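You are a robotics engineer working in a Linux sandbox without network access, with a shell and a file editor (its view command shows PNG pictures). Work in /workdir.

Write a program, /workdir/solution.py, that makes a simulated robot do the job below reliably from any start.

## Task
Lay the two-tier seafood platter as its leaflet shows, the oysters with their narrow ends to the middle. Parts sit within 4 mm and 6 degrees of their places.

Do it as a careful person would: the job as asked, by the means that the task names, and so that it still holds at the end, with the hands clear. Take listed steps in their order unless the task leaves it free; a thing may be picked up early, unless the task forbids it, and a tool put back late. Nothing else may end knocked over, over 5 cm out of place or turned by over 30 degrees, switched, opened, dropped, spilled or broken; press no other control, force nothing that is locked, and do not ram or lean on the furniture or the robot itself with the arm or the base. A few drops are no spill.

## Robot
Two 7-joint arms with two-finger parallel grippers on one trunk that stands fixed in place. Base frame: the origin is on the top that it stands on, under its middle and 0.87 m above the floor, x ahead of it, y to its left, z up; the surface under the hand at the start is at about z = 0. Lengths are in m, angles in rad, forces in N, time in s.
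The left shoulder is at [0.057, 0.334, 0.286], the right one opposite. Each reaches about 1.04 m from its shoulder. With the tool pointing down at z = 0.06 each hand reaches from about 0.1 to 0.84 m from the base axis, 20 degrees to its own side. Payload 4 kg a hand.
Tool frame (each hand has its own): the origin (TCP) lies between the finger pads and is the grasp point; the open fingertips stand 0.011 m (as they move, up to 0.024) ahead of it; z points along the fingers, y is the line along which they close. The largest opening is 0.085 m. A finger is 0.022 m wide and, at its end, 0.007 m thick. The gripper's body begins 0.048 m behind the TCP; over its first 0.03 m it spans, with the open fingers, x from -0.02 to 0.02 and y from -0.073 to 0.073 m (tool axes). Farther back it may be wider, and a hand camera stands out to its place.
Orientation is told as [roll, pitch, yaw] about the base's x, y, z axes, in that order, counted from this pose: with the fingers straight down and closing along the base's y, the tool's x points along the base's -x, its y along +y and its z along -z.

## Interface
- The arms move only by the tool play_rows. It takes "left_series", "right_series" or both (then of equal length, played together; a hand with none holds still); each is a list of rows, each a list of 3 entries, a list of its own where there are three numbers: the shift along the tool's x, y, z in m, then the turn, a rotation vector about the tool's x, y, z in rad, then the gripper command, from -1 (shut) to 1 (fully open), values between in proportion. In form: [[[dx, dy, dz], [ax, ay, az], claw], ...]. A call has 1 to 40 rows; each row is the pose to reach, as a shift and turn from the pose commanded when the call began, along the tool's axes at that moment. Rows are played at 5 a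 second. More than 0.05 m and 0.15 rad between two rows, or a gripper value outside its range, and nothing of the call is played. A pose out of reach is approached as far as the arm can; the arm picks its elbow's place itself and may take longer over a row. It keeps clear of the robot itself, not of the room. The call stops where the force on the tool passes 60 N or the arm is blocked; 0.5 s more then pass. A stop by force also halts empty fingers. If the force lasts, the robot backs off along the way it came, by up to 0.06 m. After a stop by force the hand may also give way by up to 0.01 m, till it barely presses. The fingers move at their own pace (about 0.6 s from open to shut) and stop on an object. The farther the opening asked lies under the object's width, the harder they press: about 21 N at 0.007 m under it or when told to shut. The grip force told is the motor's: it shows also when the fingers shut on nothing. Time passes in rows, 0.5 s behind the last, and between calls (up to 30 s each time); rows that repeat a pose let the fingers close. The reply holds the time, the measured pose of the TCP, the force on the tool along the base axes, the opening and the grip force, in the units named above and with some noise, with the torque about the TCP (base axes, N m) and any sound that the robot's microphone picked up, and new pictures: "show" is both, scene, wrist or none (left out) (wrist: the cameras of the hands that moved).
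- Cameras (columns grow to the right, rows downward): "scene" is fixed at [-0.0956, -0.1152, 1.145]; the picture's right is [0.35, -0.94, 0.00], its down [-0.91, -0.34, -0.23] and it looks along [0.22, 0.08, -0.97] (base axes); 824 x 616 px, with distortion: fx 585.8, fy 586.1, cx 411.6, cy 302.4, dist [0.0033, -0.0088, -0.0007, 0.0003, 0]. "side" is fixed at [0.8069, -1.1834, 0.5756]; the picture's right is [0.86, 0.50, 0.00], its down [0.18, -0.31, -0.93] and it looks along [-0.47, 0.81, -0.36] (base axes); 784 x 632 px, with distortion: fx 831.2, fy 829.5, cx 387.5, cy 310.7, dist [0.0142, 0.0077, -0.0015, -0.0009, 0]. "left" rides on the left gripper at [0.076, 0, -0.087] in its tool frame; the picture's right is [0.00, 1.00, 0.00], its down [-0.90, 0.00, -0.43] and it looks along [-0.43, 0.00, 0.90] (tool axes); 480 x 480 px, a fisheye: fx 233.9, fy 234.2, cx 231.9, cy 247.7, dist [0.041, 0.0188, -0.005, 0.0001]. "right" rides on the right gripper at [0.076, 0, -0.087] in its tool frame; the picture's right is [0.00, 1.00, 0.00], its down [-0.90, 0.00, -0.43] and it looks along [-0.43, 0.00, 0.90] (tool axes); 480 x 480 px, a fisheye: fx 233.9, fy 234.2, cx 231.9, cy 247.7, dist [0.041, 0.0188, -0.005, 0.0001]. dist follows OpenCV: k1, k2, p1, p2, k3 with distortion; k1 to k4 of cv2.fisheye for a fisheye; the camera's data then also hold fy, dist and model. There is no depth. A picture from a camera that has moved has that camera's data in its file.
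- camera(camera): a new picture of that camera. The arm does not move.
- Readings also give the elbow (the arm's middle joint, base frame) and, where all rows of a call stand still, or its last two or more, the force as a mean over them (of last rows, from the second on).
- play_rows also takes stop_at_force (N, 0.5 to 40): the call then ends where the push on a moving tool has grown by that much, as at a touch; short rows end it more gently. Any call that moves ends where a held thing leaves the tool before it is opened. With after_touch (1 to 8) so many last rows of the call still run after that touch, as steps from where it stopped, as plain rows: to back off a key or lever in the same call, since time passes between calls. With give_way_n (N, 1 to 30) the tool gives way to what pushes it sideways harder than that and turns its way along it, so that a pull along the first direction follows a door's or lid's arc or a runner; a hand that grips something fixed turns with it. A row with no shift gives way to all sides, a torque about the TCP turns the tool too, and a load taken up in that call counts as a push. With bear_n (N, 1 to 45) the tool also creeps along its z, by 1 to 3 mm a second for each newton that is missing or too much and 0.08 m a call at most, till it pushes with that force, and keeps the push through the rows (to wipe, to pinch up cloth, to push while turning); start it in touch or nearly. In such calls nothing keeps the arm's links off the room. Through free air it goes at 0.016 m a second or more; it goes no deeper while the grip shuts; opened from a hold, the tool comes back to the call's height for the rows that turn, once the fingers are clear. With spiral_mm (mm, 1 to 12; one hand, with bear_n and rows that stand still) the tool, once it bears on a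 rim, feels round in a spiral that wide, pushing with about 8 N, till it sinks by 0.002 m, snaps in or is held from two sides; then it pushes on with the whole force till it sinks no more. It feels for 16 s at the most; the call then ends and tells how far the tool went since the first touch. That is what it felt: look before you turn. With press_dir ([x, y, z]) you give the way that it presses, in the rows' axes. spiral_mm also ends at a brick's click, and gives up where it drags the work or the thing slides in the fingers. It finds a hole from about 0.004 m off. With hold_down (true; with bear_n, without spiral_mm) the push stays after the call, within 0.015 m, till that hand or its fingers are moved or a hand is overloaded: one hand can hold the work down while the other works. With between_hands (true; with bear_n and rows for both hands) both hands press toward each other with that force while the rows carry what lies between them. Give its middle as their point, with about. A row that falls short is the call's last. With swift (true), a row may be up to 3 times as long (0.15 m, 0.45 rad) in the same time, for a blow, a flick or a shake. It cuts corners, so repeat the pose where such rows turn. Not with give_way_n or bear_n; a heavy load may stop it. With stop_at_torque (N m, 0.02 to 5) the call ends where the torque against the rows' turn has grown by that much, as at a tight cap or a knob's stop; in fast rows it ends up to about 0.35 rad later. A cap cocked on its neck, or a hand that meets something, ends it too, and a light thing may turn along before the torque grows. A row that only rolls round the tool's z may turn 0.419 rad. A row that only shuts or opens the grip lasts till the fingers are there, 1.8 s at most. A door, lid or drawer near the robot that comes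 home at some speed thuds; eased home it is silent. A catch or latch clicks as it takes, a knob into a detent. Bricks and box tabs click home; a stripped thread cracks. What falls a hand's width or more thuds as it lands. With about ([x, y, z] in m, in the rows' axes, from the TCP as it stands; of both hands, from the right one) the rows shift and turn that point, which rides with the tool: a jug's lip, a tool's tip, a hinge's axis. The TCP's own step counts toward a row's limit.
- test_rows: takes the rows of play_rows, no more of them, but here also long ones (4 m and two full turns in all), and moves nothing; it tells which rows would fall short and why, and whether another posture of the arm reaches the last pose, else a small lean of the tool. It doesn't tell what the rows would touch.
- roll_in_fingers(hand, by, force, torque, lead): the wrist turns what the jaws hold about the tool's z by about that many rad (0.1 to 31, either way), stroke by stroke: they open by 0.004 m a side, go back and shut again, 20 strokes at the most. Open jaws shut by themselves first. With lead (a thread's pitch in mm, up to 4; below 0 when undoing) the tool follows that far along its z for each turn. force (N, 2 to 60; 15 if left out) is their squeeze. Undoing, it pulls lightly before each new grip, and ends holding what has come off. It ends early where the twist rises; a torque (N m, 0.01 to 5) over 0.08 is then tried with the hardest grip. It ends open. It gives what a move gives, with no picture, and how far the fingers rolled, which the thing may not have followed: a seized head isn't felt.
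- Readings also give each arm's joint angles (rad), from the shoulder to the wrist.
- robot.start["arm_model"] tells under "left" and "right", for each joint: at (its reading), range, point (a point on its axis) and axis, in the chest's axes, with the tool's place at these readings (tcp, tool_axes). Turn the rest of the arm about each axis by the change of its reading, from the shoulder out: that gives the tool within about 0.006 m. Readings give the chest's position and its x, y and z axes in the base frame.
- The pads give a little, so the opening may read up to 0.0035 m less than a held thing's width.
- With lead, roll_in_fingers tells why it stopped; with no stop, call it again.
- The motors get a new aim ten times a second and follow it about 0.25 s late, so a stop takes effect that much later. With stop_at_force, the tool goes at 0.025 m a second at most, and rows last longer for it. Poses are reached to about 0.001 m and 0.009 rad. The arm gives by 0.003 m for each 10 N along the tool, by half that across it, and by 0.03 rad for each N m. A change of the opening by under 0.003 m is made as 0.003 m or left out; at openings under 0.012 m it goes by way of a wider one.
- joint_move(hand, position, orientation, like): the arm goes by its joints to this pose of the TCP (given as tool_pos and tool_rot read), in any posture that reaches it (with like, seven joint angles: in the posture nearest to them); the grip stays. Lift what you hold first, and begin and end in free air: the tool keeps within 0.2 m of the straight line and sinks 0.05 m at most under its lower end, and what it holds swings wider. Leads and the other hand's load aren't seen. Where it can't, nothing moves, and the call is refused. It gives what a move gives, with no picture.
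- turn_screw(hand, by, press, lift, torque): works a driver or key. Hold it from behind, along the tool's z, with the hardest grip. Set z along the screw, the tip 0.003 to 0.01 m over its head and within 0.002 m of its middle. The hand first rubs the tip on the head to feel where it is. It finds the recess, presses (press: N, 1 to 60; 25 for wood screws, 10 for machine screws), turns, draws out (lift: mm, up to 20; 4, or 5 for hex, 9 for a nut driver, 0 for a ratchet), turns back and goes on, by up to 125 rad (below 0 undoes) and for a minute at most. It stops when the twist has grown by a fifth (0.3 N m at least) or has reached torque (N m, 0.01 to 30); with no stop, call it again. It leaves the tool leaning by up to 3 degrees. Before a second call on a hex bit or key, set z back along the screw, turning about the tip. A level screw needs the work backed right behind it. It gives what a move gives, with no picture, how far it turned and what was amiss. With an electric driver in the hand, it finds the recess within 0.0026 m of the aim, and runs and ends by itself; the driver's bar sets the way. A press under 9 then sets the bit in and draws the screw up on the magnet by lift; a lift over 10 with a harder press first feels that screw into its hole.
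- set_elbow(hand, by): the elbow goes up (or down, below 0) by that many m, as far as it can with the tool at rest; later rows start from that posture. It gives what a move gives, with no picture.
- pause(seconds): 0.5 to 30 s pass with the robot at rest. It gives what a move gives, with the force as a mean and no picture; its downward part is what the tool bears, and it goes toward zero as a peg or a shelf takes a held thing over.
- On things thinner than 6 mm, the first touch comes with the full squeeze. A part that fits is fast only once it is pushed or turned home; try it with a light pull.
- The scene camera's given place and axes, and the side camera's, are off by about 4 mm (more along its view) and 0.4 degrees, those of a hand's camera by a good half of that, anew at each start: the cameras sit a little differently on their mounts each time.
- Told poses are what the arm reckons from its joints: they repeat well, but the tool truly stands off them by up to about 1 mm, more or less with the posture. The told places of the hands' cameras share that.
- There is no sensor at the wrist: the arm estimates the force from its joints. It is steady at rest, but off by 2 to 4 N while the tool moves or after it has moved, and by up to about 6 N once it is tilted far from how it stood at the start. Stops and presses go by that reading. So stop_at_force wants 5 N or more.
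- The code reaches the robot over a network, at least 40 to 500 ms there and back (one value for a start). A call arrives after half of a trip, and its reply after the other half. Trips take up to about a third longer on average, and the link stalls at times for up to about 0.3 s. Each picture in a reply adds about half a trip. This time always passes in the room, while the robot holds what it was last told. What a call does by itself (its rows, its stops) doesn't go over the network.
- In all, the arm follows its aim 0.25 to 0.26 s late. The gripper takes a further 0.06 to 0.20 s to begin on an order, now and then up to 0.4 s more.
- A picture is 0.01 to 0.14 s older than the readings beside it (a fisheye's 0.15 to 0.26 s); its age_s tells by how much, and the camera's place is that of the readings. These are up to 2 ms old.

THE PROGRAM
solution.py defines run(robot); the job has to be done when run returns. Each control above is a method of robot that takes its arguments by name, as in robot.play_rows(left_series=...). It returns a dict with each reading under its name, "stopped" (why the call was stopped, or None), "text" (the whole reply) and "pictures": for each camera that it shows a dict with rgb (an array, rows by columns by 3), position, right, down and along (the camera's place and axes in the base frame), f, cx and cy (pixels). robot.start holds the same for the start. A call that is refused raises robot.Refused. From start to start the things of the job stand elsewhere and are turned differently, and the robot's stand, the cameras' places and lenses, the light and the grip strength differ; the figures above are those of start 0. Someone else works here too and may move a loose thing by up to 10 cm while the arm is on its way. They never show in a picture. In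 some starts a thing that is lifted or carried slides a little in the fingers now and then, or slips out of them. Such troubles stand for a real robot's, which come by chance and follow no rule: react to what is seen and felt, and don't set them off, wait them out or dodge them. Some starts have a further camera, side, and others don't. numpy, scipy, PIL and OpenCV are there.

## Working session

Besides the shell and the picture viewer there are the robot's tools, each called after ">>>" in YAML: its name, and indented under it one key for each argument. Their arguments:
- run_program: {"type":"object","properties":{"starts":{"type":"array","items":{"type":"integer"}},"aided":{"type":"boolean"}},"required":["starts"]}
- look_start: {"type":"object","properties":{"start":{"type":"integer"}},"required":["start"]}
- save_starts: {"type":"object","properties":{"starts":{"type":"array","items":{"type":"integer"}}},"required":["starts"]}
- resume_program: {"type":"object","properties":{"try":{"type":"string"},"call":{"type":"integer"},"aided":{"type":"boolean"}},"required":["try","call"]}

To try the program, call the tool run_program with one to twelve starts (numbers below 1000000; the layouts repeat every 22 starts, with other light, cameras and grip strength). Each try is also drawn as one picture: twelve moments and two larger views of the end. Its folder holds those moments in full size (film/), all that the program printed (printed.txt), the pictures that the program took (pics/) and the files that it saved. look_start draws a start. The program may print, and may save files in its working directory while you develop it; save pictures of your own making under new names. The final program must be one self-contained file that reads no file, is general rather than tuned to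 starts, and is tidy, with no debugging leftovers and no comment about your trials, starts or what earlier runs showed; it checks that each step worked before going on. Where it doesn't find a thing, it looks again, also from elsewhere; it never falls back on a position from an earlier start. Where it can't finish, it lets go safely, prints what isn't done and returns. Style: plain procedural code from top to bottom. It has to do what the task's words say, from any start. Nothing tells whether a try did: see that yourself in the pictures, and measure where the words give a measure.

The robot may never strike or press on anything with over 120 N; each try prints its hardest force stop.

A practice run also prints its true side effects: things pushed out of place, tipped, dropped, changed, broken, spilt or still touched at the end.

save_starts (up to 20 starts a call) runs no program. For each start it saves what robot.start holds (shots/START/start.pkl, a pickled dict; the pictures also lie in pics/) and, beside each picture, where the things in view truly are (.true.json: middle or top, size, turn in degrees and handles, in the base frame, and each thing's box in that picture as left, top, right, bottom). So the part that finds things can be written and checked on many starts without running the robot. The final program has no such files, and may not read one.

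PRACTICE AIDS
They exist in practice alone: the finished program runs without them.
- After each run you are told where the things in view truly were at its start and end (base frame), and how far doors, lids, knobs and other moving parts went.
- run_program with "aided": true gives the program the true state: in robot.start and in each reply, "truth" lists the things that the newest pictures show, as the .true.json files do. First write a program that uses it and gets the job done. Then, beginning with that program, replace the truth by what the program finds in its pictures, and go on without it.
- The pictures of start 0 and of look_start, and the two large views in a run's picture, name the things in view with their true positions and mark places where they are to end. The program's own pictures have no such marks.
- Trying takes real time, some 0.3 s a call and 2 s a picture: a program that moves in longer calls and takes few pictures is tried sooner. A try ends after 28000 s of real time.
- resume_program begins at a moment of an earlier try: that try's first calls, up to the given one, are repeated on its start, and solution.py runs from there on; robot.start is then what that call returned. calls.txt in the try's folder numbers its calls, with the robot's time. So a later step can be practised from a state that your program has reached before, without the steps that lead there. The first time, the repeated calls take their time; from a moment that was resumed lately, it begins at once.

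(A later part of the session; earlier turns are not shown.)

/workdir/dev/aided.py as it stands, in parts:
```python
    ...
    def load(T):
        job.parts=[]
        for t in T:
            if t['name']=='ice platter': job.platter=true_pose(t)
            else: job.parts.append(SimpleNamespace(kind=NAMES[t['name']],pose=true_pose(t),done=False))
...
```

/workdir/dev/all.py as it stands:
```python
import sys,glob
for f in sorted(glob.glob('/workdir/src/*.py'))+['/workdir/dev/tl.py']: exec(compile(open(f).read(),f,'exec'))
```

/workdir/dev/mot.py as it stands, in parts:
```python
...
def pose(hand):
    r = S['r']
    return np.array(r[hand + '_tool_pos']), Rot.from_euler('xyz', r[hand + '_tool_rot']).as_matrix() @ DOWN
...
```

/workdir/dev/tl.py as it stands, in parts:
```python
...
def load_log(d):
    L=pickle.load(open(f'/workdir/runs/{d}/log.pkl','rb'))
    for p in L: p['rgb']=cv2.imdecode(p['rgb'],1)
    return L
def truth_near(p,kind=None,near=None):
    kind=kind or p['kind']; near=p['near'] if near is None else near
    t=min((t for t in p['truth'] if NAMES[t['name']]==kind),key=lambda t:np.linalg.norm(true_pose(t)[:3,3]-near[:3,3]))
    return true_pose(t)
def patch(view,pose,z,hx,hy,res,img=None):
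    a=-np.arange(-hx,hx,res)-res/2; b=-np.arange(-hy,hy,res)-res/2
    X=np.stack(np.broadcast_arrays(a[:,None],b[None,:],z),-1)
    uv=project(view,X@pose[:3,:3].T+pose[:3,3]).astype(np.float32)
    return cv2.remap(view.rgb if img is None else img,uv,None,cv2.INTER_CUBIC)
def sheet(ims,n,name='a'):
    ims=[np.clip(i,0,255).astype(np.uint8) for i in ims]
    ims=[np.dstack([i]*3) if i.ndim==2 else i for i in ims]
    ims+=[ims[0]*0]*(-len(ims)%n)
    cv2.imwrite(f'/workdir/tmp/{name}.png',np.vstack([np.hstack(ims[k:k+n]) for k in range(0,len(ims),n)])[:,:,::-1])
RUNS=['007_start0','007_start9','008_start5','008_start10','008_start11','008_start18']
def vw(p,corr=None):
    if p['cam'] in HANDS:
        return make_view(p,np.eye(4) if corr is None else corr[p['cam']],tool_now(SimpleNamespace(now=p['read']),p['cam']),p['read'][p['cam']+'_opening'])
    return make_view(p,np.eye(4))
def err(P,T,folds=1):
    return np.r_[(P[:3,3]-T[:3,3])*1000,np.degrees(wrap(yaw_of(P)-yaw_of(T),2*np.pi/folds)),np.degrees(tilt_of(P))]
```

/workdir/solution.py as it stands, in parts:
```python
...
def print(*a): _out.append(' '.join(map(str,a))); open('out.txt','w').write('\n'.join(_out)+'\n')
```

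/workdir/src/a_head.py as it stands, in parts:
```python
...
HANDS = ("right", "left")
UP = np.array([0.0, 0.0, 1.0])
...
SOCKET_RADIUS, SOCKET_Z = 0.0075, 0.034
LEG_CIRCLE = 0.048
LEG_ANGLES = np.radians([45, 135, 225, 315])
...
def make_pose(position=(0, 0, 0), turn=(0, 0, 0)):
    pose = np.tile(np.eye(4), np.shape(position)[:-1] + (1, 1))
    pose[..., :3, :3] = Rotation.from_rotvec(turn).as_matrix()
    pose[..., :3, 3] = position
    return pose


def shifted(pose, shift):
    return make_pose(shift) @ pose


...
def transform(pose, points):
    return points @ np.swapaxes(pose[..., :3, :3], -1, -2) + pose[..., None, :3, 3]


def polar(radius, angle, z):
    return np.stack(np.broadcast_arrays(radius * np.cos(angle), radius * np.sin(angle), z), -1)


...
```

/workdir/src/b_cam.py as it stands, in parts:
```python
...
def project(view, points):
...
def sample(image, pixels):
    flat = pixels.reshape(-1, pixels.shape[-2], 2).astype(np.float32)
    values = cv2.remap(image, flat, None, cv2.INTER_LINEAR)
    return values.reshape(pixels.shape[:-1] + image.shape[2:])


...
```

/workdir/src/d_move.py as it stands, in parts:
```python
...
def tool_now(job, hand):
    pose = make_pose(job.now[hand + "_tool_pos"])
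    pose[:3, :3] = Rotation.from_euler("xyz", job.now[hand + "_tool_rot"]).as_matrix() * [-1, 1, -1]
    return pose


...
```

```bash
cd /workdir && cat > tmp/c2.py <<'E'
exec(open('dev/all.py').read())
np.set_printoptions(precision=2)
SOCK=polar(LEG_CIRCLE,LEG_ANGLES,SOCKET_Z)
OBS=pickle.load(open('tmp/sock.pkl','rb')); CORR={}
def ground(v,uv,z,x0):
    x=x0[:2].copy()
    for _ in range(4):
        f=lambda x:project(v,np.r_[x,z]).astype(float)
        J=np.array([(f(x+e)-f(x))/1e-3 for e in np.eye(2)*1e-3]).T; x+=np.linalg.solve(J,uv-f(x))
    return x
for d,obs in OBS.items():
    T=obs[0]['T']; cal=[o for o in obs if o['tag']=='calib']
    sd=np.r_[0.05,0.05,0.0005,0.2,0.01,[0.0015]*3,[0.003]*3,[0.0015]*3,[0.003]*3]
    def un(x):
        x=x*sd
        return shifted(T,x[:3])@make_pose(turn=x[3]*UP),{h:make_pose(x[5+6*i:8+6*i],x[8+6*i:11+6*i]) for i,h in enumerate(HANDS)},1+x[4]
    def res(x):
        P,C,s=un(x); r=[]
        for o in cal:
            o['view'].pose=o['view'].told@C[o['cam']]
            r.append((project(o['view'],transform(P,SOCK*[s,s,1])[o['k']])-o['uv'])/0.3)
        return np.r_[np.ravel(r),x]
    x=np.zeros(17)
    for _ in range(4):
        r=res(x); J=np.array([(res(x+e)-r)/0.05 for e in np.eye(17)*0.05]).T; x-=np.linalg.lstsq(J,r,rcond=None)[0]
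    P,C,s=un(x); CORR[d]=(C,P)
    print(d,'rms px',(r[:-17]*0.3).std().round(2),'platter err',err(P,T),'scale %.4f'%s,'R',(x*sd)[5:11]*1000,'L',(x*sd)[11:]*1000)
    for h in HANDS:
        for name,c in (('raw',np.eye(4)),('cal',C[h])):
            E=[]
            for o in obs:
                if o['tag']!='calib' and o['cam']==h and o['sc']>0.55 and o['vis']>0.99:
                    o['view'].pose=o['view'].told@c; s0=transform(P,SOCK)[o['k']]
                    E.append((ground(o['view'],o['uv'],0.034,s0)-s0[:2])*1000)
            E=np.array(E); print('   ',h,name,len(E),'mean',E.mean(0),'rms %.2f'%np.sqrt((E**2).sum(1).mean()),'max %.2f'%np.linalg.norm(E,axis=1).max())
pickle.dump(CORR,open('tmp/corr.pkl','wb'))
for d in RUNS:
    L=load_log(d)
    for h in HANDS:
        p=[p for p in L if p['tag']=='calib' and p['cam']==h][0]; v=vw(p,CORR[d][0]); t=np.linalg.inv(tool_now(SimpleNamespace(now=p['read']),h))
        print(d,h,'told',(t@v.told)[:3,3]*1000,'cal',(t@v.pose)[:3,3]*1000,(t@v.pose)[:3,2]*1000)
E
python3 tmp/c2.py
```

```text
007_start0 rms px 0.96 platter err [-0.21 -0.03  0.02 -0.15  0.  ] scale 0.9988 R [-1.76 -0.61  1.34 -2.2   1.35 -4.77] L [ 0.15 -3.17 -1.28 -3.49  1.77  6.18]
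    right raw 20 mean [-1.21 -0.19] rms 2.76 max 4.67
    right cal 20 mean [-1.14 -0.23] rms 1.28 max 2.17
    left raw 35 mean [ 1.28 -1.39] rms 3.39 max 4.75
    left cal 35 mean [1.09 0.09] rms 1.20 max 2.07
007_start9 rms px 1.09 platter err [-0.53  0.19  0.01  0.08  0.  ] scale 1.0032 R [-0.26  1.65 -0.43 -2.58  3.76  1.68] L [ 1.39  0.08 -0.34  2.79  1.85 -0.5 ]
    right raw 32 mean [-0.57 -0.51] rms 1.88 max 3.63
    right cal 32 mean [-1.48 -0.16] rms 1.66 max 2.76
    left raw 29 mean [ 1.27 -0.23] rms 2.93 max 7.41
    left cal 29 mean [0.39 0.53] rms 2.63 max 9.42
008_start5 rms px 1.25 platter err [-0.59 -0.03  0.19 -0.15  0.  ] scale 1.0025 R [ 1.01 -1.4   2.65 -2.98  2.05 -0.58] L [-0.77 -0.54 -0.33 -2.02 -1.09 -1.03]
    right raw 19 mean [-0.39 -1.72] rms 3.30 max 5.62
    right cal 19 mean [-0.45 -1.5 ] rms 2.09 max 3.53
    left raw 33 mean [1.37 0.71] rms 2.91 max 7.07
    left cal 33 mean [1.12 1.  ] rms 2.65 max 6.67
008_start10 rms px 1.46 platter err [ 0.   -0.4  -0.1  -0.02  0.  ] scale 1.0076 R [ 0.54  0.25  2.   -3.64  0.2  -2.12] L [ 0.65 -0.86 -2.11 -4.67  3.09  1.28]
    right raw 26 mean [ 1.84 -1.19] rms 3.66 max 5.21
    right cal 26 mean [ 1.66 -0.72] rms 2.10 max 2.73
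    left raw 32 mean [-2.05 -0.34] rms 2.62 max 6.13
    left cal 32 mean [-1.85  0.47] rms 2.15 max 3.54
008_start11 rms px 1.56 platter err [-0.35 -0.47 -0.25  0.52  0.  ] scale 1.0080 R [ 1.73  1.95 -2.16 -0.74 -2.21 -4.43] L [-0.63  0.52  1.75 -4.04  1.84  4.09]
    right raw 21 mean [-0.3   1.87] rms 2.87 max 4.08
    right cal 21 mean [0.29 1.39] rms 2.06 max 3.81
    left raw 35 mean [-1.15 -1.57] rms 3.75 max 5.99
    left cal 35 mean [-0.46 -1.45] rms 2.20 max 3.21
008_start18 rms px 1.54 platter err [ 0.39 -0.64 -0.16 -0.4   0.  ] scale 1.0099 R [ 0.94  0.06  0.09 -3.98  3.82  1.16] L [-1.66  2.24 -0.19 -3.83 -1.52 -3.81]
    right raw 13 mean [0.53 2.22] rms 2.49 max 3.43
    right cal 13 mean [0.03 2.14] rms 2.85 max 4.21
    left raw 26 mean [-2.05  0.05] rms 4.07 max 6.95
    left cal 26 mean [-0.36 -1.9 ] rms 2.31 max 3.51
007_start0 right told [ 76.48  -0.68 -86.47] cal [ 76.46  -2.45 -85.  ] [-431.82    0.51  901.96]
007_start0 left told [ 76.71   0.17 -86.25] cal [ 80.12   0.31 -86.04] [-433.94    2.36  900.94]
007_start9 right told [ 76.28  -0.76 -86.83] cal [ 74.97  -1.02 -87.93] [-433.13    2.63  901.33]
007_start9 left told [ 76.11   0.31 -86.4 ] cal [ 76.19   1.7  -86.74] [-426.83    1.57  904.33]
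008_start5 right told [ 75.68  -1.06 -87.03] cal [ 75.8   -0.04 -84.03] [-432.24    3.06  901.75]
008_start5 left told [ 76.33  -0.78 -86.45] cal [ 76.96  -1.55 -86.52] [-430.99   -2.87  902.35]
008_start10 right told [ 74.57   0.15 -87.06] cal [ 73.48   0.68 -85.36] [-434.55   -1.69  900.65]
008_start10 left told [ 74.97  -1.22 -86.69] cal [ 76.66  -0.57 -88.23] [-435.46    2.22  900.2 ]
008_start11 right told [ 76.14   1.28 -86.45] cal [ 75.31   3.01 -89.24] [-431.02   -1.76  902.34]
008_start11 left told [ 74.89   0.84 -86.98] cal [ 73.66   0.21 -85.62] [-433.34    1.08  901.23]
008_start18 right told [ 75.61   1.47 -86.85] cal [ 75.52   2.41 -86.8 ] [-434.07    4.87  900.87]
008_start18 left told [ 74.33   0.78 -87.02] cal [ 72.39  -0.89 -88.16] [-433.65   -1.52  901.08]
```

```bash
cd /workdir && cat > tmp/c3.py <<'E'
exec(open('tmp/c2.py').read().split('for d,obs in OBS')[0])
for d,obs in OBS.items():
  CORR[d]=({}, {})
  for h in HANDS:
    T=obs[0]['T']; cal=[o for o in obs if o['tag']=='calib' and o['cam']==h]
    sd=np.r_[0.05,0.05,0.001,0.2,0.003,[0.0015]*3,[0.003]*3]
    def un(x):
        x=x*sd
        return shifted(T,x[:3])@make_pose(turn=x[3]*UP),make_pose(x[5:8],x[8:11]),1+x[4]
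    def res(x):
        P,C,s=un(x); r=[]
        for o in cal:
            o['view'].pose=o['view'].told@C
            r.append((project(o['view'],transform(P,SOCK*[s,s,1])[o['k']])-o['uv'])/0.4)
        return np.r_[np.ravel(r),x]
    x=np.zeros(11)
    for _ in range(4):
        r=res(x); J=np.array([(res(x+e)-r)/0.05 for e in np.eye(11)*0.05]).T; x-=np.linalg.lstsq(J,r,rcond=None)[0]
    P,C,s=un(x); CORR[d][0][h]=C; CORR[d][1][h]=P
    print(d,h,'rms px',(r[:-11]*0.4).std().round(2),'platter err',err(P,T)[:4],'scale %.4f'%s,(x*sd)[5:11]*1000)
    mine=[o for o in obs if o['cam']==h]
    out=[]
    for i in range(0,len(mine),4):
        E=[]
        for o in mine[i:i+4]:
            if o['sc']>0.55 and o['vis']>0.99:
                o['view'].pose=o['view'].told@C; s0=transform(P,SOCK)[o['k']]
                E.append((ground(o['view'],o['uv'],s0[2],s0)-s0[:2])*1000)
        if E: out.append(f"{o['tag'][0]}{len(E)}:{np.mean(E,0).round(1)}±{np.std(E,0).max():.1f}")
    print('     ',' '.join(out[:14]))
pickle.dump(CORR,open('tmp/corr.pkl','wb'))
E
python3 tmp/c3.py
```

```text
007_start0 right rms px 0.43 platter err [-1.3  -0.1   0.45 -0.48] scale 0.9994 [-1.71 -0.5   0.93 -2.    0.64 -0.13]
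      c4:[-0.2 -0.1]±0.2 c4:[0.1 0. ]±0.5 c4:[ 0.1 -0. ]±0.4 c4:[-0.  0.]±0.5 a2:[ 0.1 -0.5]±0.4 p2:[-0.4 -0.1]±0.2 a4:[ 0.4 -0. ]±0.7 p4:[ 0.2 -0.5]±0.4 a4:[-0.6 -0.1]±0.3 p4:[-0.6 -0.2]±0.3
007_start0 left rms px 0.24 platter err [ 0.91  0.06 -0.11  0.26] scale 0.9976 [ 0.16 -3.08 -0.87 -2.84  2.19  0.21]
      c4:[-0.1  0.2]±0.4 c4:[ 0.  -0.1]±0.2 c4:[-0.1 -0.1]±0.3 c4:[0. 0.]±0.2 a4:[ 0.  -0.3]±0.2 p4:[ 0.1 -0.3]±0.2 a4:[ 0.1 -0.2]±0.5 p4:[ 0.1 -0.8]±0.4 a4:[-0.5  0.2]±0.3 p4:[-0.5  0.2]±0.4 a1:[ 0.  -0.6]±0.0 p3:[-0.3 -0.5]±0.1 a1:[0.1 0.8]±0.0 p3:[0.  0.9]±0.2
007_start9 right rms px 0.23 platter err [-1.82 -0.02  0.04  0.17] scale 0.9985 [-0.19  1.56  0.41 -2.55  3.58  0.25]
      c4:[-0.1  0.1]±0.4 c4:[ 0. -0.]±0.2 c4:[0.2 0.1]±0.2 c4:[-0.1 -0. ]±0.2 a4:[0.4 0. ]±0.5 p4:[-0.2  0.2]±0.4 a4:[-0.3  0.2]±0.1 p4:[0.  0.3]±0.2 a4:[-0.1 -0.3]±0.5 p4:[-0.6 -0.3]±0.5 a4:[-0.2  0. ]±0.2 p4:[-0.1  0. ]±0.1
007_start9 left rms px 0.24 platter err [0.76 0.4  0.13 0.03] scale 0.9992 [ 1.41 -0.06  0.33  2.39  1.65  0.18]
      c4:[-0.2  0. ]±0.2 c4:[ 0.1 -0. ]±0.2 c4:[-0.1  0.1]±0.2 c4:[ 0.  -0.1]±0.3 a1:[-10.4   3.8]±0.0 p2:[-6.   2.6]±4.5 a4:[-0. -0.]±0.2 p4:[-0.1  0.5]±0.2 a3:[-0.2 -0. ]±0.1 p3:[-0.1  0.2]±0.1 a1:[ 0.  -0.1]±0.0 p3:[-0.1 -0. ]±0.3 a3:[-0.2  0.1]±0.2 p3:[-0.4  0.2]±0.1
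008_start5 right rms px 0.35 platter err [-0.77 -1.48  1.09 -0.2 ] scale 1.0001 [ 1.03 -1.21  2.22 -2.67  1.89  0.11]
      c4:[-0.2 -0.2]±0.4 c4:[0.1 0.1]±0.3 c4:[ 0.  -0.2]±0.2 c4:[0.  0.1]±0.4 a1:[-0.4 -0.9]±0.0 p2:[-0.2 -0.2]±0.5 a4:[0.5 0.6]±0.4 p4:[0.3 0.5]±0.5 a4:[-0.9 -0.6]±0.4 p4:[-0.7 -0.7]±0.4
008_start5 left rms px 0.26 platter err [-0.39  1.45  0.26 -0.19] scale 0.9983 [-0.77 -0.54  0.43 -1.71 -1.15 -0.2 ]
      c4:[-0.2  0.2]±0.3 c4:[ 0.1 -0.1]±0.2 c4:[-0.3  0.1]±0.4 c4:[ 0.1 -0. ]±0.1 a3:[ 0.  -0.3]±0.1 p4:[ 0.2 -0. ]±0.3 a4:[-0.2 -0.8]±0.2 p4:[-0.2 -0.3]±0.2 a1:[ 5.3 -7.2]±0.0 p2:[ 2.7 -3. ]±2.5 a2:[ 3.  -0.7]±1.7 p3:[ 5.3 -1.4]±3.1 a1:[-0.1 -0.5]±0.0 p3:[-0.9 -0.1]±0.2
008_start10 right rms px 0.4 platter err [ 1.68 -0.75  1.   -0.15] scale 0.9999 [ 0.5   0.36  2.3  -3.42  0.12 -0.12]
      c4:[-0.3 -0.1]±0.4 c4:[0.1 0. ]±0.4 c4:[-0.1 -0.3]±0.2 c4:[0.  0.1]±0.5 a4:[0.1 0.3]±0.2 p4:[-0.1 -0.1]±0.2 a1:[-0.4  0.3]±0.0 p1:[-0.4  0.2]±0.0 a4:[ 0.2 -0.2]±0.5 p4:[ 0.4 -0.4]±0.5 a4:[-0.2 -0.9]±0.2 p4:[ 0.2 -0.5]±0.3
008_start10 left rms px 0.24 platter err [-1.74 -0.04 -0.06  0.05] scale 0.9981 [ 0.71 -0.95 -0.37 -4.29  2.88  0.21]
      c4:[-0.2  0.2]±0.3 c4:[ 0.1 -0.1]±0.1 c4:[-0.3 -0.1]±0.4 c4:[0.1 0. ]±0.2 a4:[ 0.4 -0.4]±0.2 p4:[ 0.2 -0.4]±0.1 a2:[-1.4  1.1]±1.2 p3:[-0.9  1.3]±0.6 a4:[0.3 0.1]±0.2 p4:[ 0.2 -0.1]±0.1 a1:[-0.3  0.8]±0.0 p2:[-0.4 -0.2]±0.5 a1:[0.1 0.2]±0.0 p3:[-1.1  0.2]±0.7
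008_start11 right rms px 0.22 platter err [-0.18  1.45 -0.28  0.27] scale 0.9987 [ 1.63  1.71 -0.32 -0.91 -2.25 -0.25]
      c4:[-0.2  0.2]±0.2 c4:[ 0.  -0.1]±0.2 c4:[-0.3  0.1]±0.2 c4:[ 0.1 -0. ]±0.1 p1:[-0.5  0.6]±0.0 a3:[0.5 0.5]±0.2 p3:[0.5 0.3]±0.1 a4:[ 0.1 -0.7]±0.3 p4:[ 0.2 -0.1]±0.4 a3:[-0.5 -1. ]±0.3 p3:[ 0.  -0.7]±0.2
008_start11 left rms px 0.33 platter err [-0.5  -2.3   0.82  0.76] scale 0.9998 [-0.58  0.65  2.12 -3.71  2.    0.19]
      c4:[-0.4  0. ]±0.2 c4:[ 0.1 -0. ]±0.2 c4:[-0.4 -0.2]±0.2 c4:[0.1 0. ]±0.3 a4:[-0.9 -0.4]±0.3 p4:[-0.9 -0.1]±0.2 a4:[-0.1 -0.7]±0.3 p4:[ 0.1 -0.6]±0.2 a4:[0.6 1. ]±0.2 p4:[0.4 1.1]±0.1 a1:[-0.8  2.7]±0.0 p4:[-2.2  2.1]±0.9 a1:[-1.9  0.2]±0.0 p2:[-1.8 -1.1]±0.3
008_start18 right rms px 0.37 platter err [ 0.65  1.18  0.58 -0.32] scale 0.9993 [ 0.98  0.07  1.34 -3.64  3.61  0.25]
      c4:[-0.3  0.2]±0.5 c4:[ 0.1 -0.1]±0.4 c4:[0.  0.2]±0.2 c4:[-0.  -0.1]±0.3 a2:[0.8 0.2]±0.3 p2:[0.3 0.7]±0.2 p1:[-0.   0.2]±0.0 a3:[-0.5  0.4]±0.3 p2:[-0.2 -0.3]±0.1 a1:[-0.1  0. ]±0.0 p2:[-0.  -0.5]±0.5
008_start18 left rms px 0.22 platter err [ 0.12 -2.47  0.34 -0.62] scale 0.9994 [-1.66  2.11  1.19 -3.86 -1.85 -0.28]
      c4:[-0.  0.]±0.2 c4:[ 0. -0.]±0.2 c4:[-0.1 -0. ]±0.2 c4:[-0. -0.]±0.3 p1:[ 1.  -0.6]±0.0 a4:[0.1 0.5]±0.2 p4:[-0.2  0.3]±0.2 a2:[-1.1 -0.6]±0.2 p3:[-1.3 -0.4]±0.1 a1:[-0.   1.4]±0.0 p3:[0.5 1.4]±0.3 a1:[-0.4 -2. ]±0.0 p3:[-0.2 -0.7]±0.2 a1:[-1.4 -0.5]±0.0
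```

```bash
cd /workdir && cat >> dev/tl.py <<'E'
_C={}
def cv(d,p):
    """calibrated view, moved so that the platter is where the truth says"""
    if not _C: _C.update(pickle.load(open('/workdir/tmp/corr.pkl','rb')))
    v=vw(p,_C[d][0])
    if p['cam'] in HANDS:
        P=_C[d][1]; mean=(P['left'][:3,3]+P['right'][:3,3])/2*[1,1,0]
        v.pose=shifted(v.pose,mean-P[p['cam']][:3,3])
    return v
E
cat > tmp/m1.py <<'E'
exec(open('dev/all.py').read())
ims={k:[] for k in ('lemon','pot','urchin')}
for d in RUNS[1:5]:
    L=load_log(d)
    for k,z in (('lemon',0.028),('pot',0.031),('urchin',0.025)):
        for p in [[p for p in L if p['kind']==k and p['tag']==t][i] for t,i in (('high',0),('low',0),('above',1),('placed',1))]:
            im=patch(cv(d,p),truth_near(p),z,0.032,0.032,0.00028); ims[k].append(im*(140/im.mean()) if k!='urchin' else im*1.5)
sheet(sum(ims.values(),[]),8)
E
python3 tmp/m1.py
```

```text
(no output)
```

View /workdir/tmp/a.png

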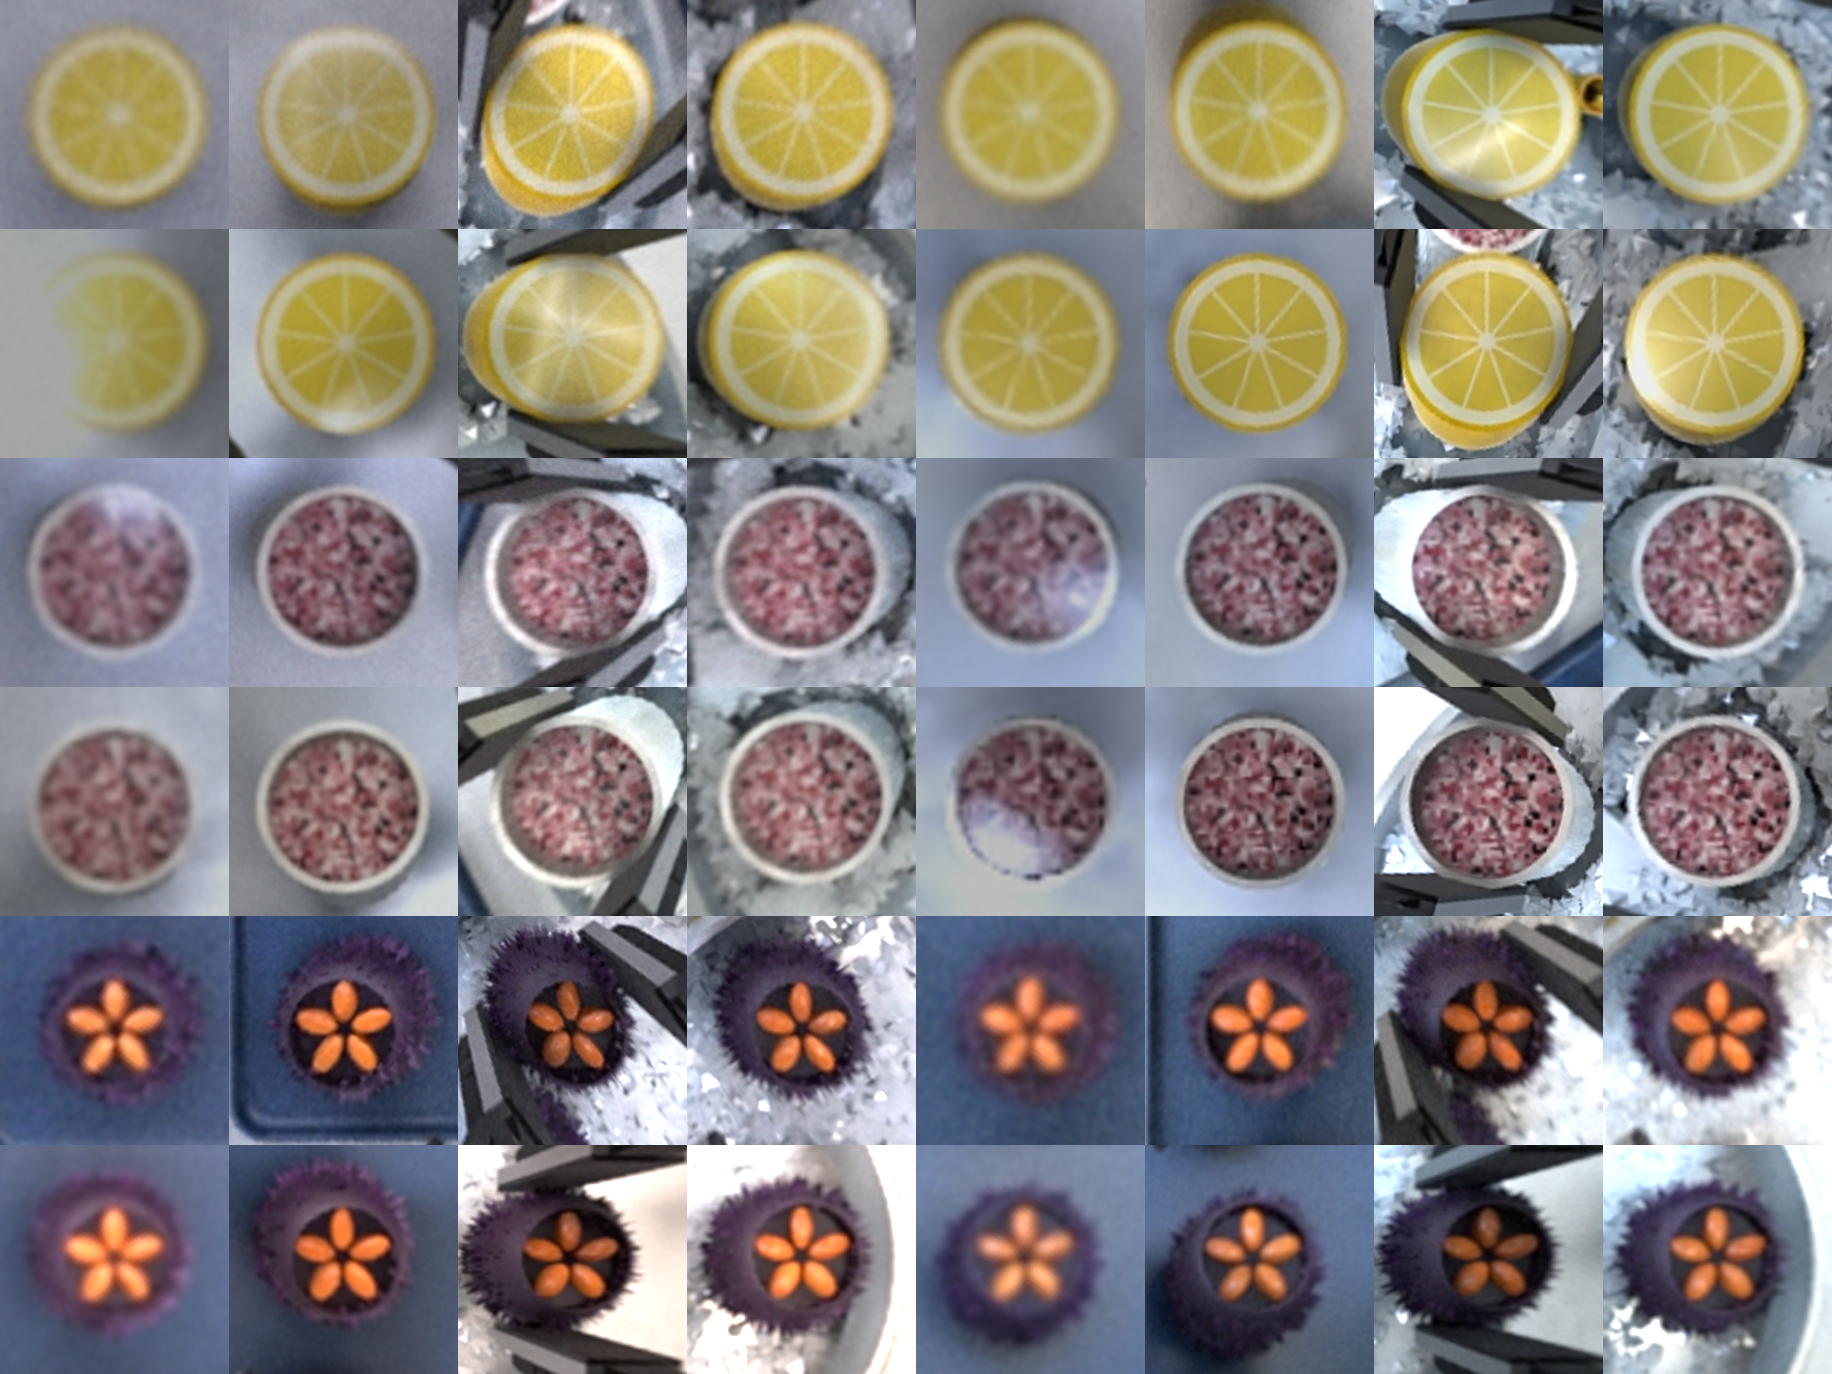

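```bash
cd /workdir && cat > tmp/m2.py <<'E'
exec(open('dev/all.py').read())
import matplotlib; matplotlib.use('Agg'); import matplotlib.pyplot as plt
def resp(view,feature,pts):
    pixels=project(view,pts); values=sample(view.features[feature],(pixels[:,1:]+pixels[:,:-1])/2)
    n=np.diff(pixels,axis=1).view(np.complex64)[...,0]*-1j; n=(n/(abs(n)+1e-6))**(2 if feature=='edge' else 1)
    return values[...,0]*n.real+values[...,1]*n.imag
spec={'lemon':((0.015,0.028),(0.0,0.036),['warm','edge']),'pot':((0.015,0.028),(0.0,0.036),['light','red']),
'stand':((0.04,0.056),(0.08,0.108),['edge']),'dish':((0.066,0.082),(0.0,0.04),['edge']),'platter':((0.148,0.166),(-0.004,0.036),['edge'])}
acc={}
for d in RUNS:
    for p in load_log(d):
        k=p['kind'] if p['tag'] in('low','placed','high','above','lifted') else 'platter' if p['tag']=='calib' else None
        if k not in spec: continue
        v=cv(d,p)
        for k in [k]+(['platter'] if k in('lemon','pot') and p['tag'] in('above','placed') else []):
          if k in('stand','dish') and p['tag'] in('above','lifted'): continue
          T=truth_near(p,k,None if k!='platter' else np.eye(4)); rs,zs,fs=spec[k]
          R,Z=np.meshgrid(np.arange(*rs,0.00025),np.arange(*zs,0.001)); a=np.linspace(0,2*np.pi,49)
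          pts=polar(R.reshape(-1,1),a,Z.reshape(-1,1)); eye=transform(np.linalg.inv(T),v.pose[None,:3,3])[0]
          near=(polar(1,(a[1:]+a[:-1])/2,0)@eye)>R.mean()
          for f in fs:
            r=resp(v,f,transform(T,pts))
            for nm,m in (('near',near),('far',~near)):
                A=acc.setdefault((k,f,nm),[0,0]); A[0]=A[0]+r[:,m].sum(1).reshape(R.shape); A[1]+=m.sum()
fig,ax=plt.subplots(2,7,figsize=(20,11))
for i,((k,f,nm),(A,n)) in enumerate(acc.items()):
    a=ax[i%2,i//2]; rs,zs,_=spec[k]; im=a.imshow(A/n,origin='lower',extent=[rs[0]*1e3-.125,rs[1]*1e3-.125,zs[0]*1e3-.5,zs[1]*1e3-.5],aspect='auto',cmap='RdBu_r',vmin=-0.8,vmax=0.8); a.set_title(f'{k} {f} {nm} {abs(A/n).max():.2f}'); a.grid(alpha=.3)
plt.tight_layout(); plt.savefig('tmp/a.png',dpi=90)
E
python3 tmp/m2.py
```

```text
Traceback (most recent call last):
  File "/workdir/tmp/m2.py", line 2, in <module>
    import matplotlib; matplotlib.use('Agg'); import matplotlib.pyplot as plt
    ^^^^^^^^^^^^^^^^^
ModuleNotFoundError: No module named 'matplotlib'
```

View /workdir/tmp/a.png

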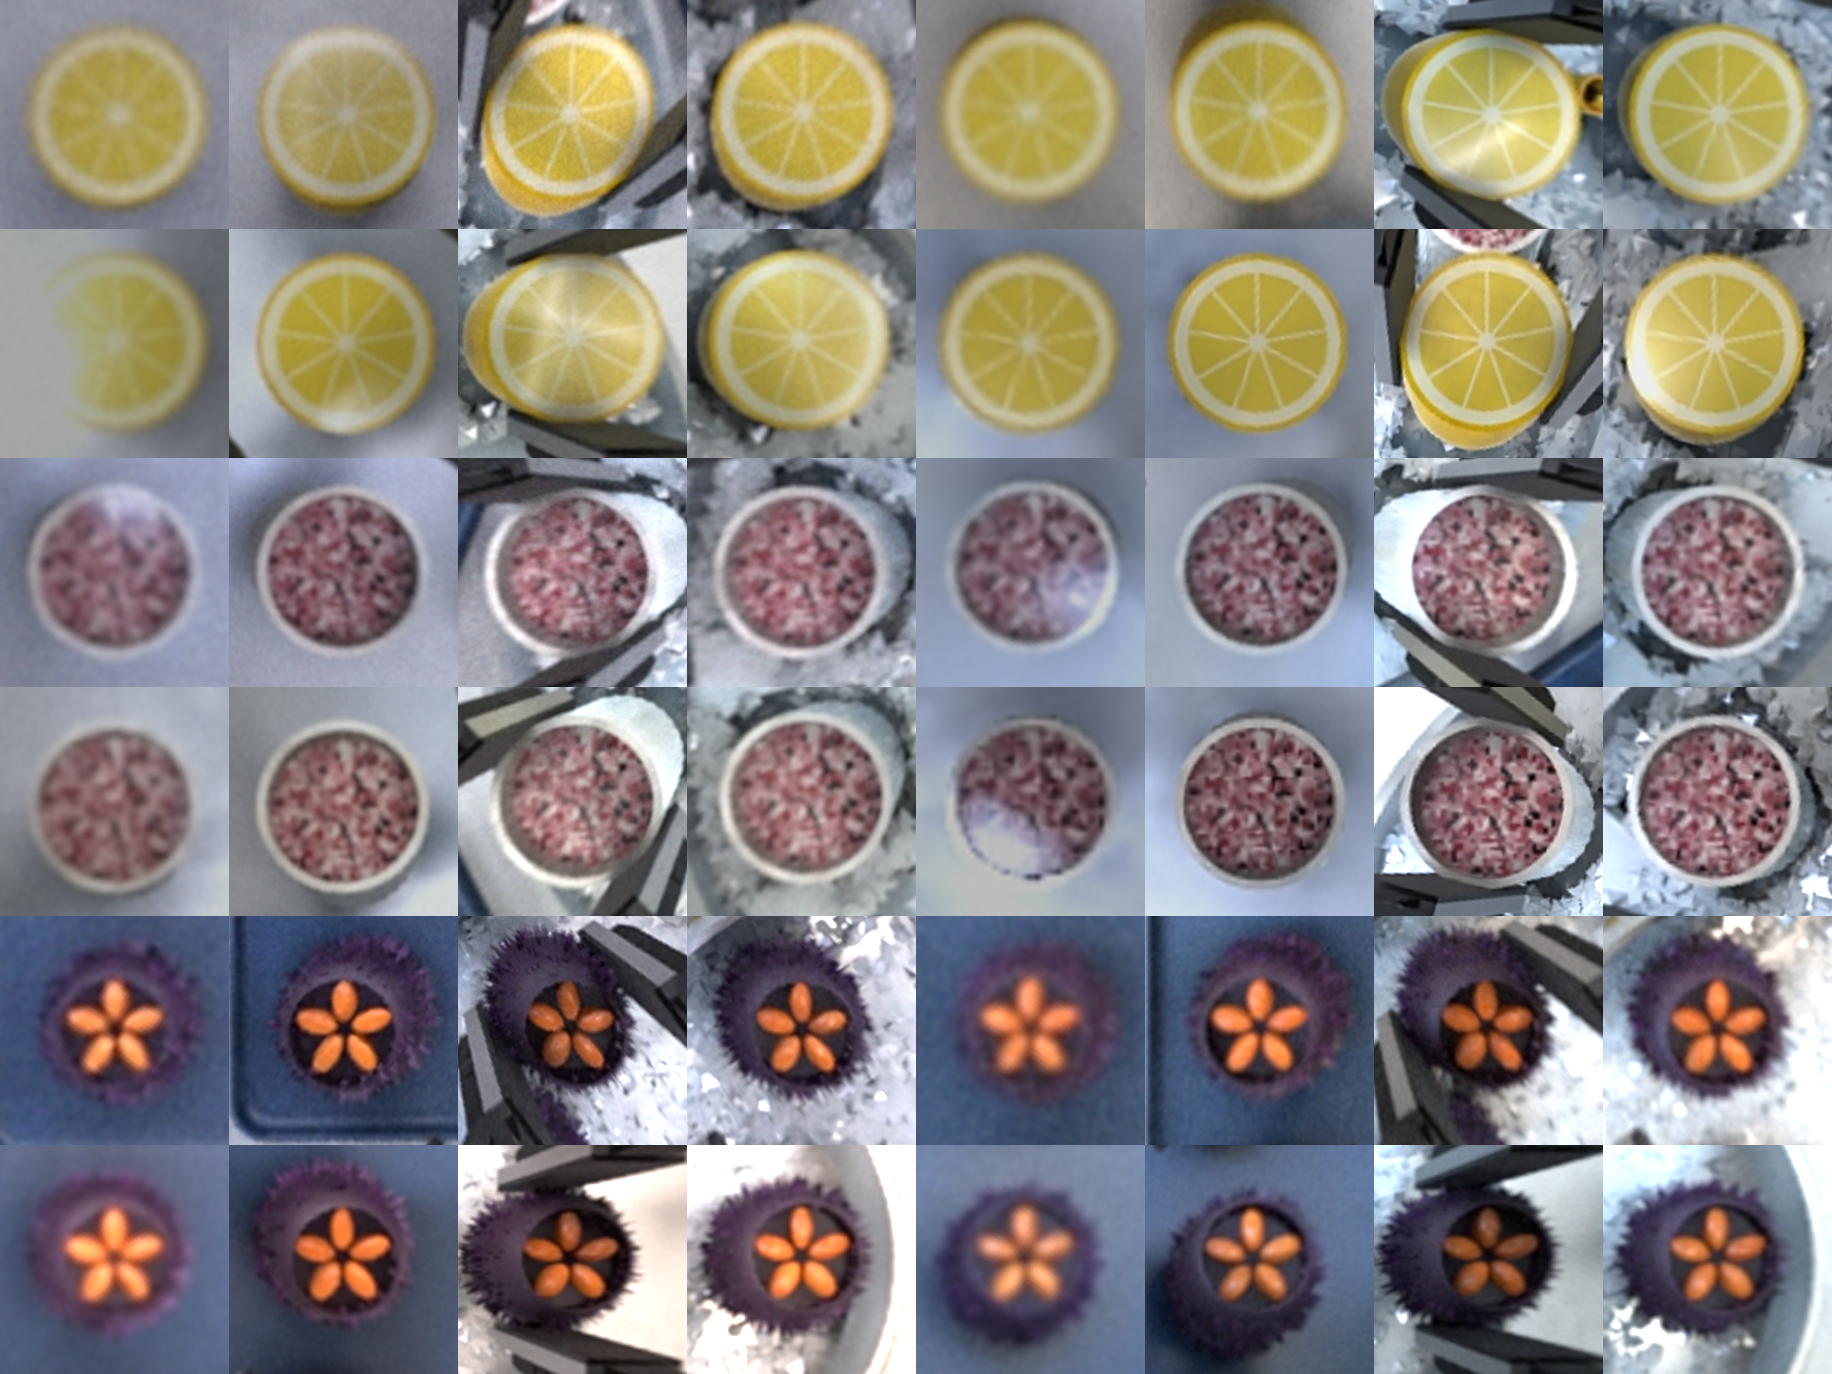

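```bash
cd /workdir && python3 - <<'E'
s=open('tmp/m2.py').read()
s=s.replace("import matplotlib; matplotlib.use('Agg'); import matplotlib.pyplot as plt\n","")
s=s.split('fig,ax=')[0]+'''ims=[]
for (k,f,nm),(A,n) in acc.items():
    rs,zs,_=spec[k]; M=cv2.resize((A/n)[::-1],(260,400),interpolation=cv2.INTER_LINEAR)/0.85
    im=np.clip(255*np.dstack([1+np.minimum(M,0),1-abs(M),1-np.maximum(M,0)]),0,255).astype(np.uint8).copy()
    for r in range(int(rs[0]*1000)+1,int(rs[1]*1000),1):
        x=int((r/1000-rs[0]+0.000125)/(A.shape[1]*0.00025)*260); cv2.line(im,(x,390),(x,400),(0,0,0))
        if r%3==0: cv2.putText(im,str(r),(x-10,386),0,0.35,(0,0,0)); im[::4,x]=0
    for z in range(int(zs[0]*1000)+1,int(zs[1]*1000)):
        y=400-int((z/1000-zs[0]+0.0005)/(A.shape[0]*0.001)*400)
        if z%5==0: cv2.putText(im,str(z),(2,y),0,0.35,(0,0,0)); im[y,::4]=0
    cv2.putText(im,f'{k} {f} {nm} {abs(A/n).max():.2f}',(30,12),0,0.45,(0,0,0)); im[:,0]=0; ims.append(im)
sheet(ims[::2]+ims[1::2],7)
'''
open('tmp/m2.py','w').write(s)
E
python3 tmp/m2.py && echo ok
```

```text
ok
```

View /workdir/tmp/a.png

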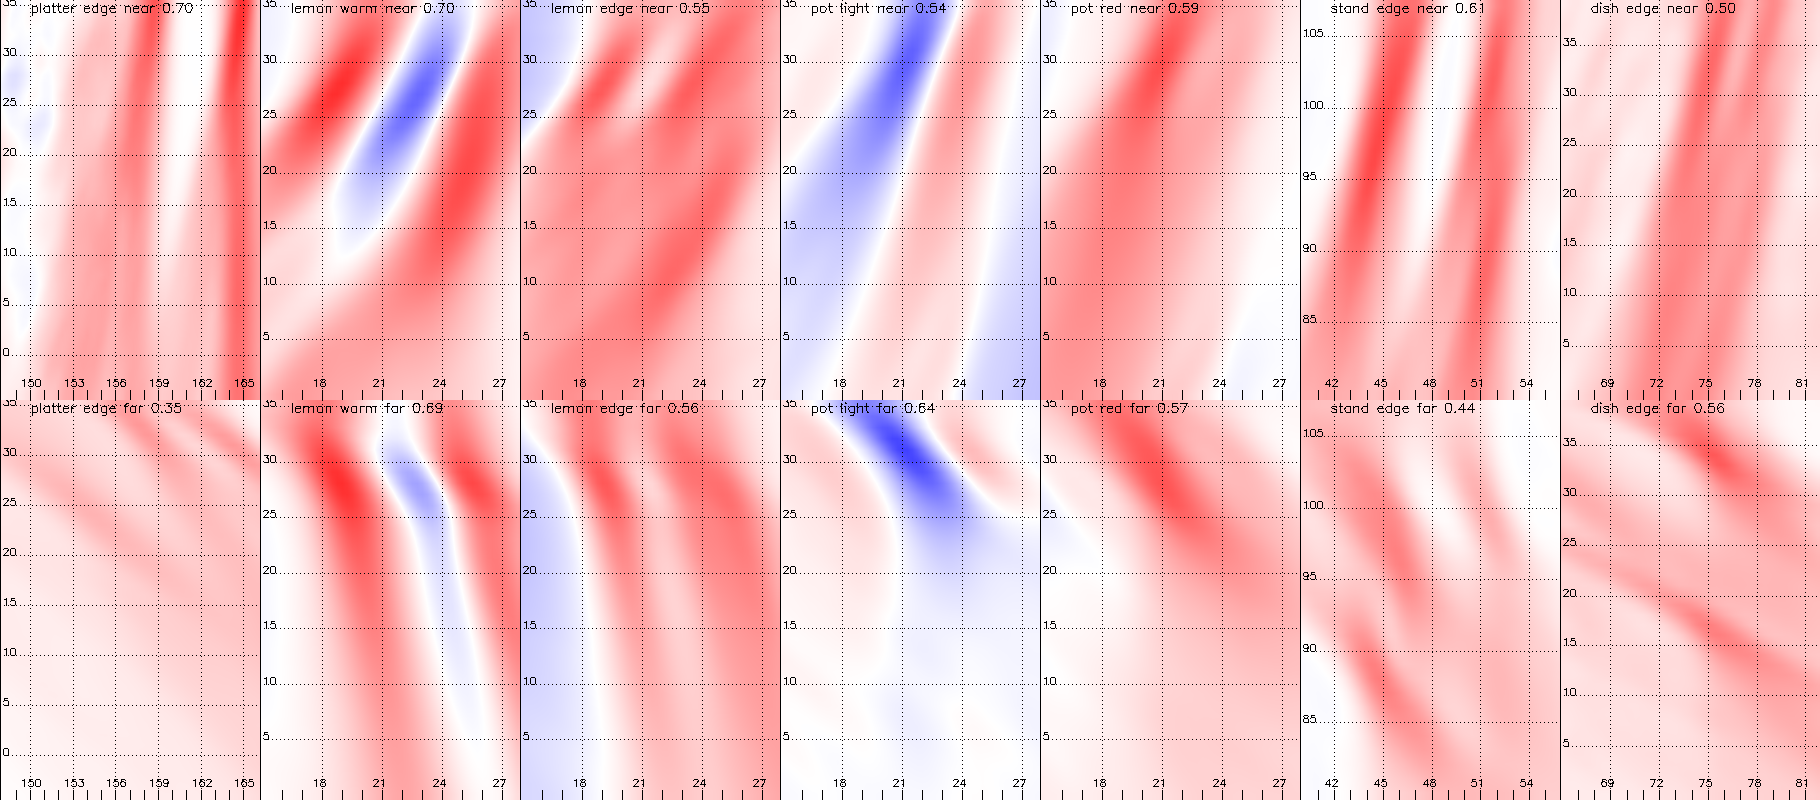

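```bash
cd /workdir && cat > tmp/m3.py <<'E'
exec(open('dev/all.py').read())
items={'oyster':[],'urchin':[]}
for d in RUNS:
    for p in load_log(d):
        if p['kind'] in items and p['tag'] in('low','placed','above','lifted'):
            v=cv(d,p); del v.features; v.rgb=p['rgb']; v.free=(v.free*255).astype(np.uint8); items[p['kind']].append([v,truth_near(p),p['tag']])
pickle.dump(items,open('tmp/items.pkl','wb'))
ims=[]
for k,zs in (('oyster',(0.014,0.016,0.018,0.020)),('urchin',(0.023,0.025))):
  for z in zs:
    A=0;W=0
    for v,T,tag in items[k]:
        im=patch(v,T,z,0.045,0.03,0.0002).astype(np.float32); w=patch(v,T,z,0.045,0.03,0.0002,v.free)[...,None]/255
        A=A+w*im/im[150:300,100:200].mean(); W=W+w
    ims.append(A/W*(140 if k=='oyster' else 90))
sheet(ims,6)
E
python3 tmp/m3.py && echo ok
```

```text
ok
```

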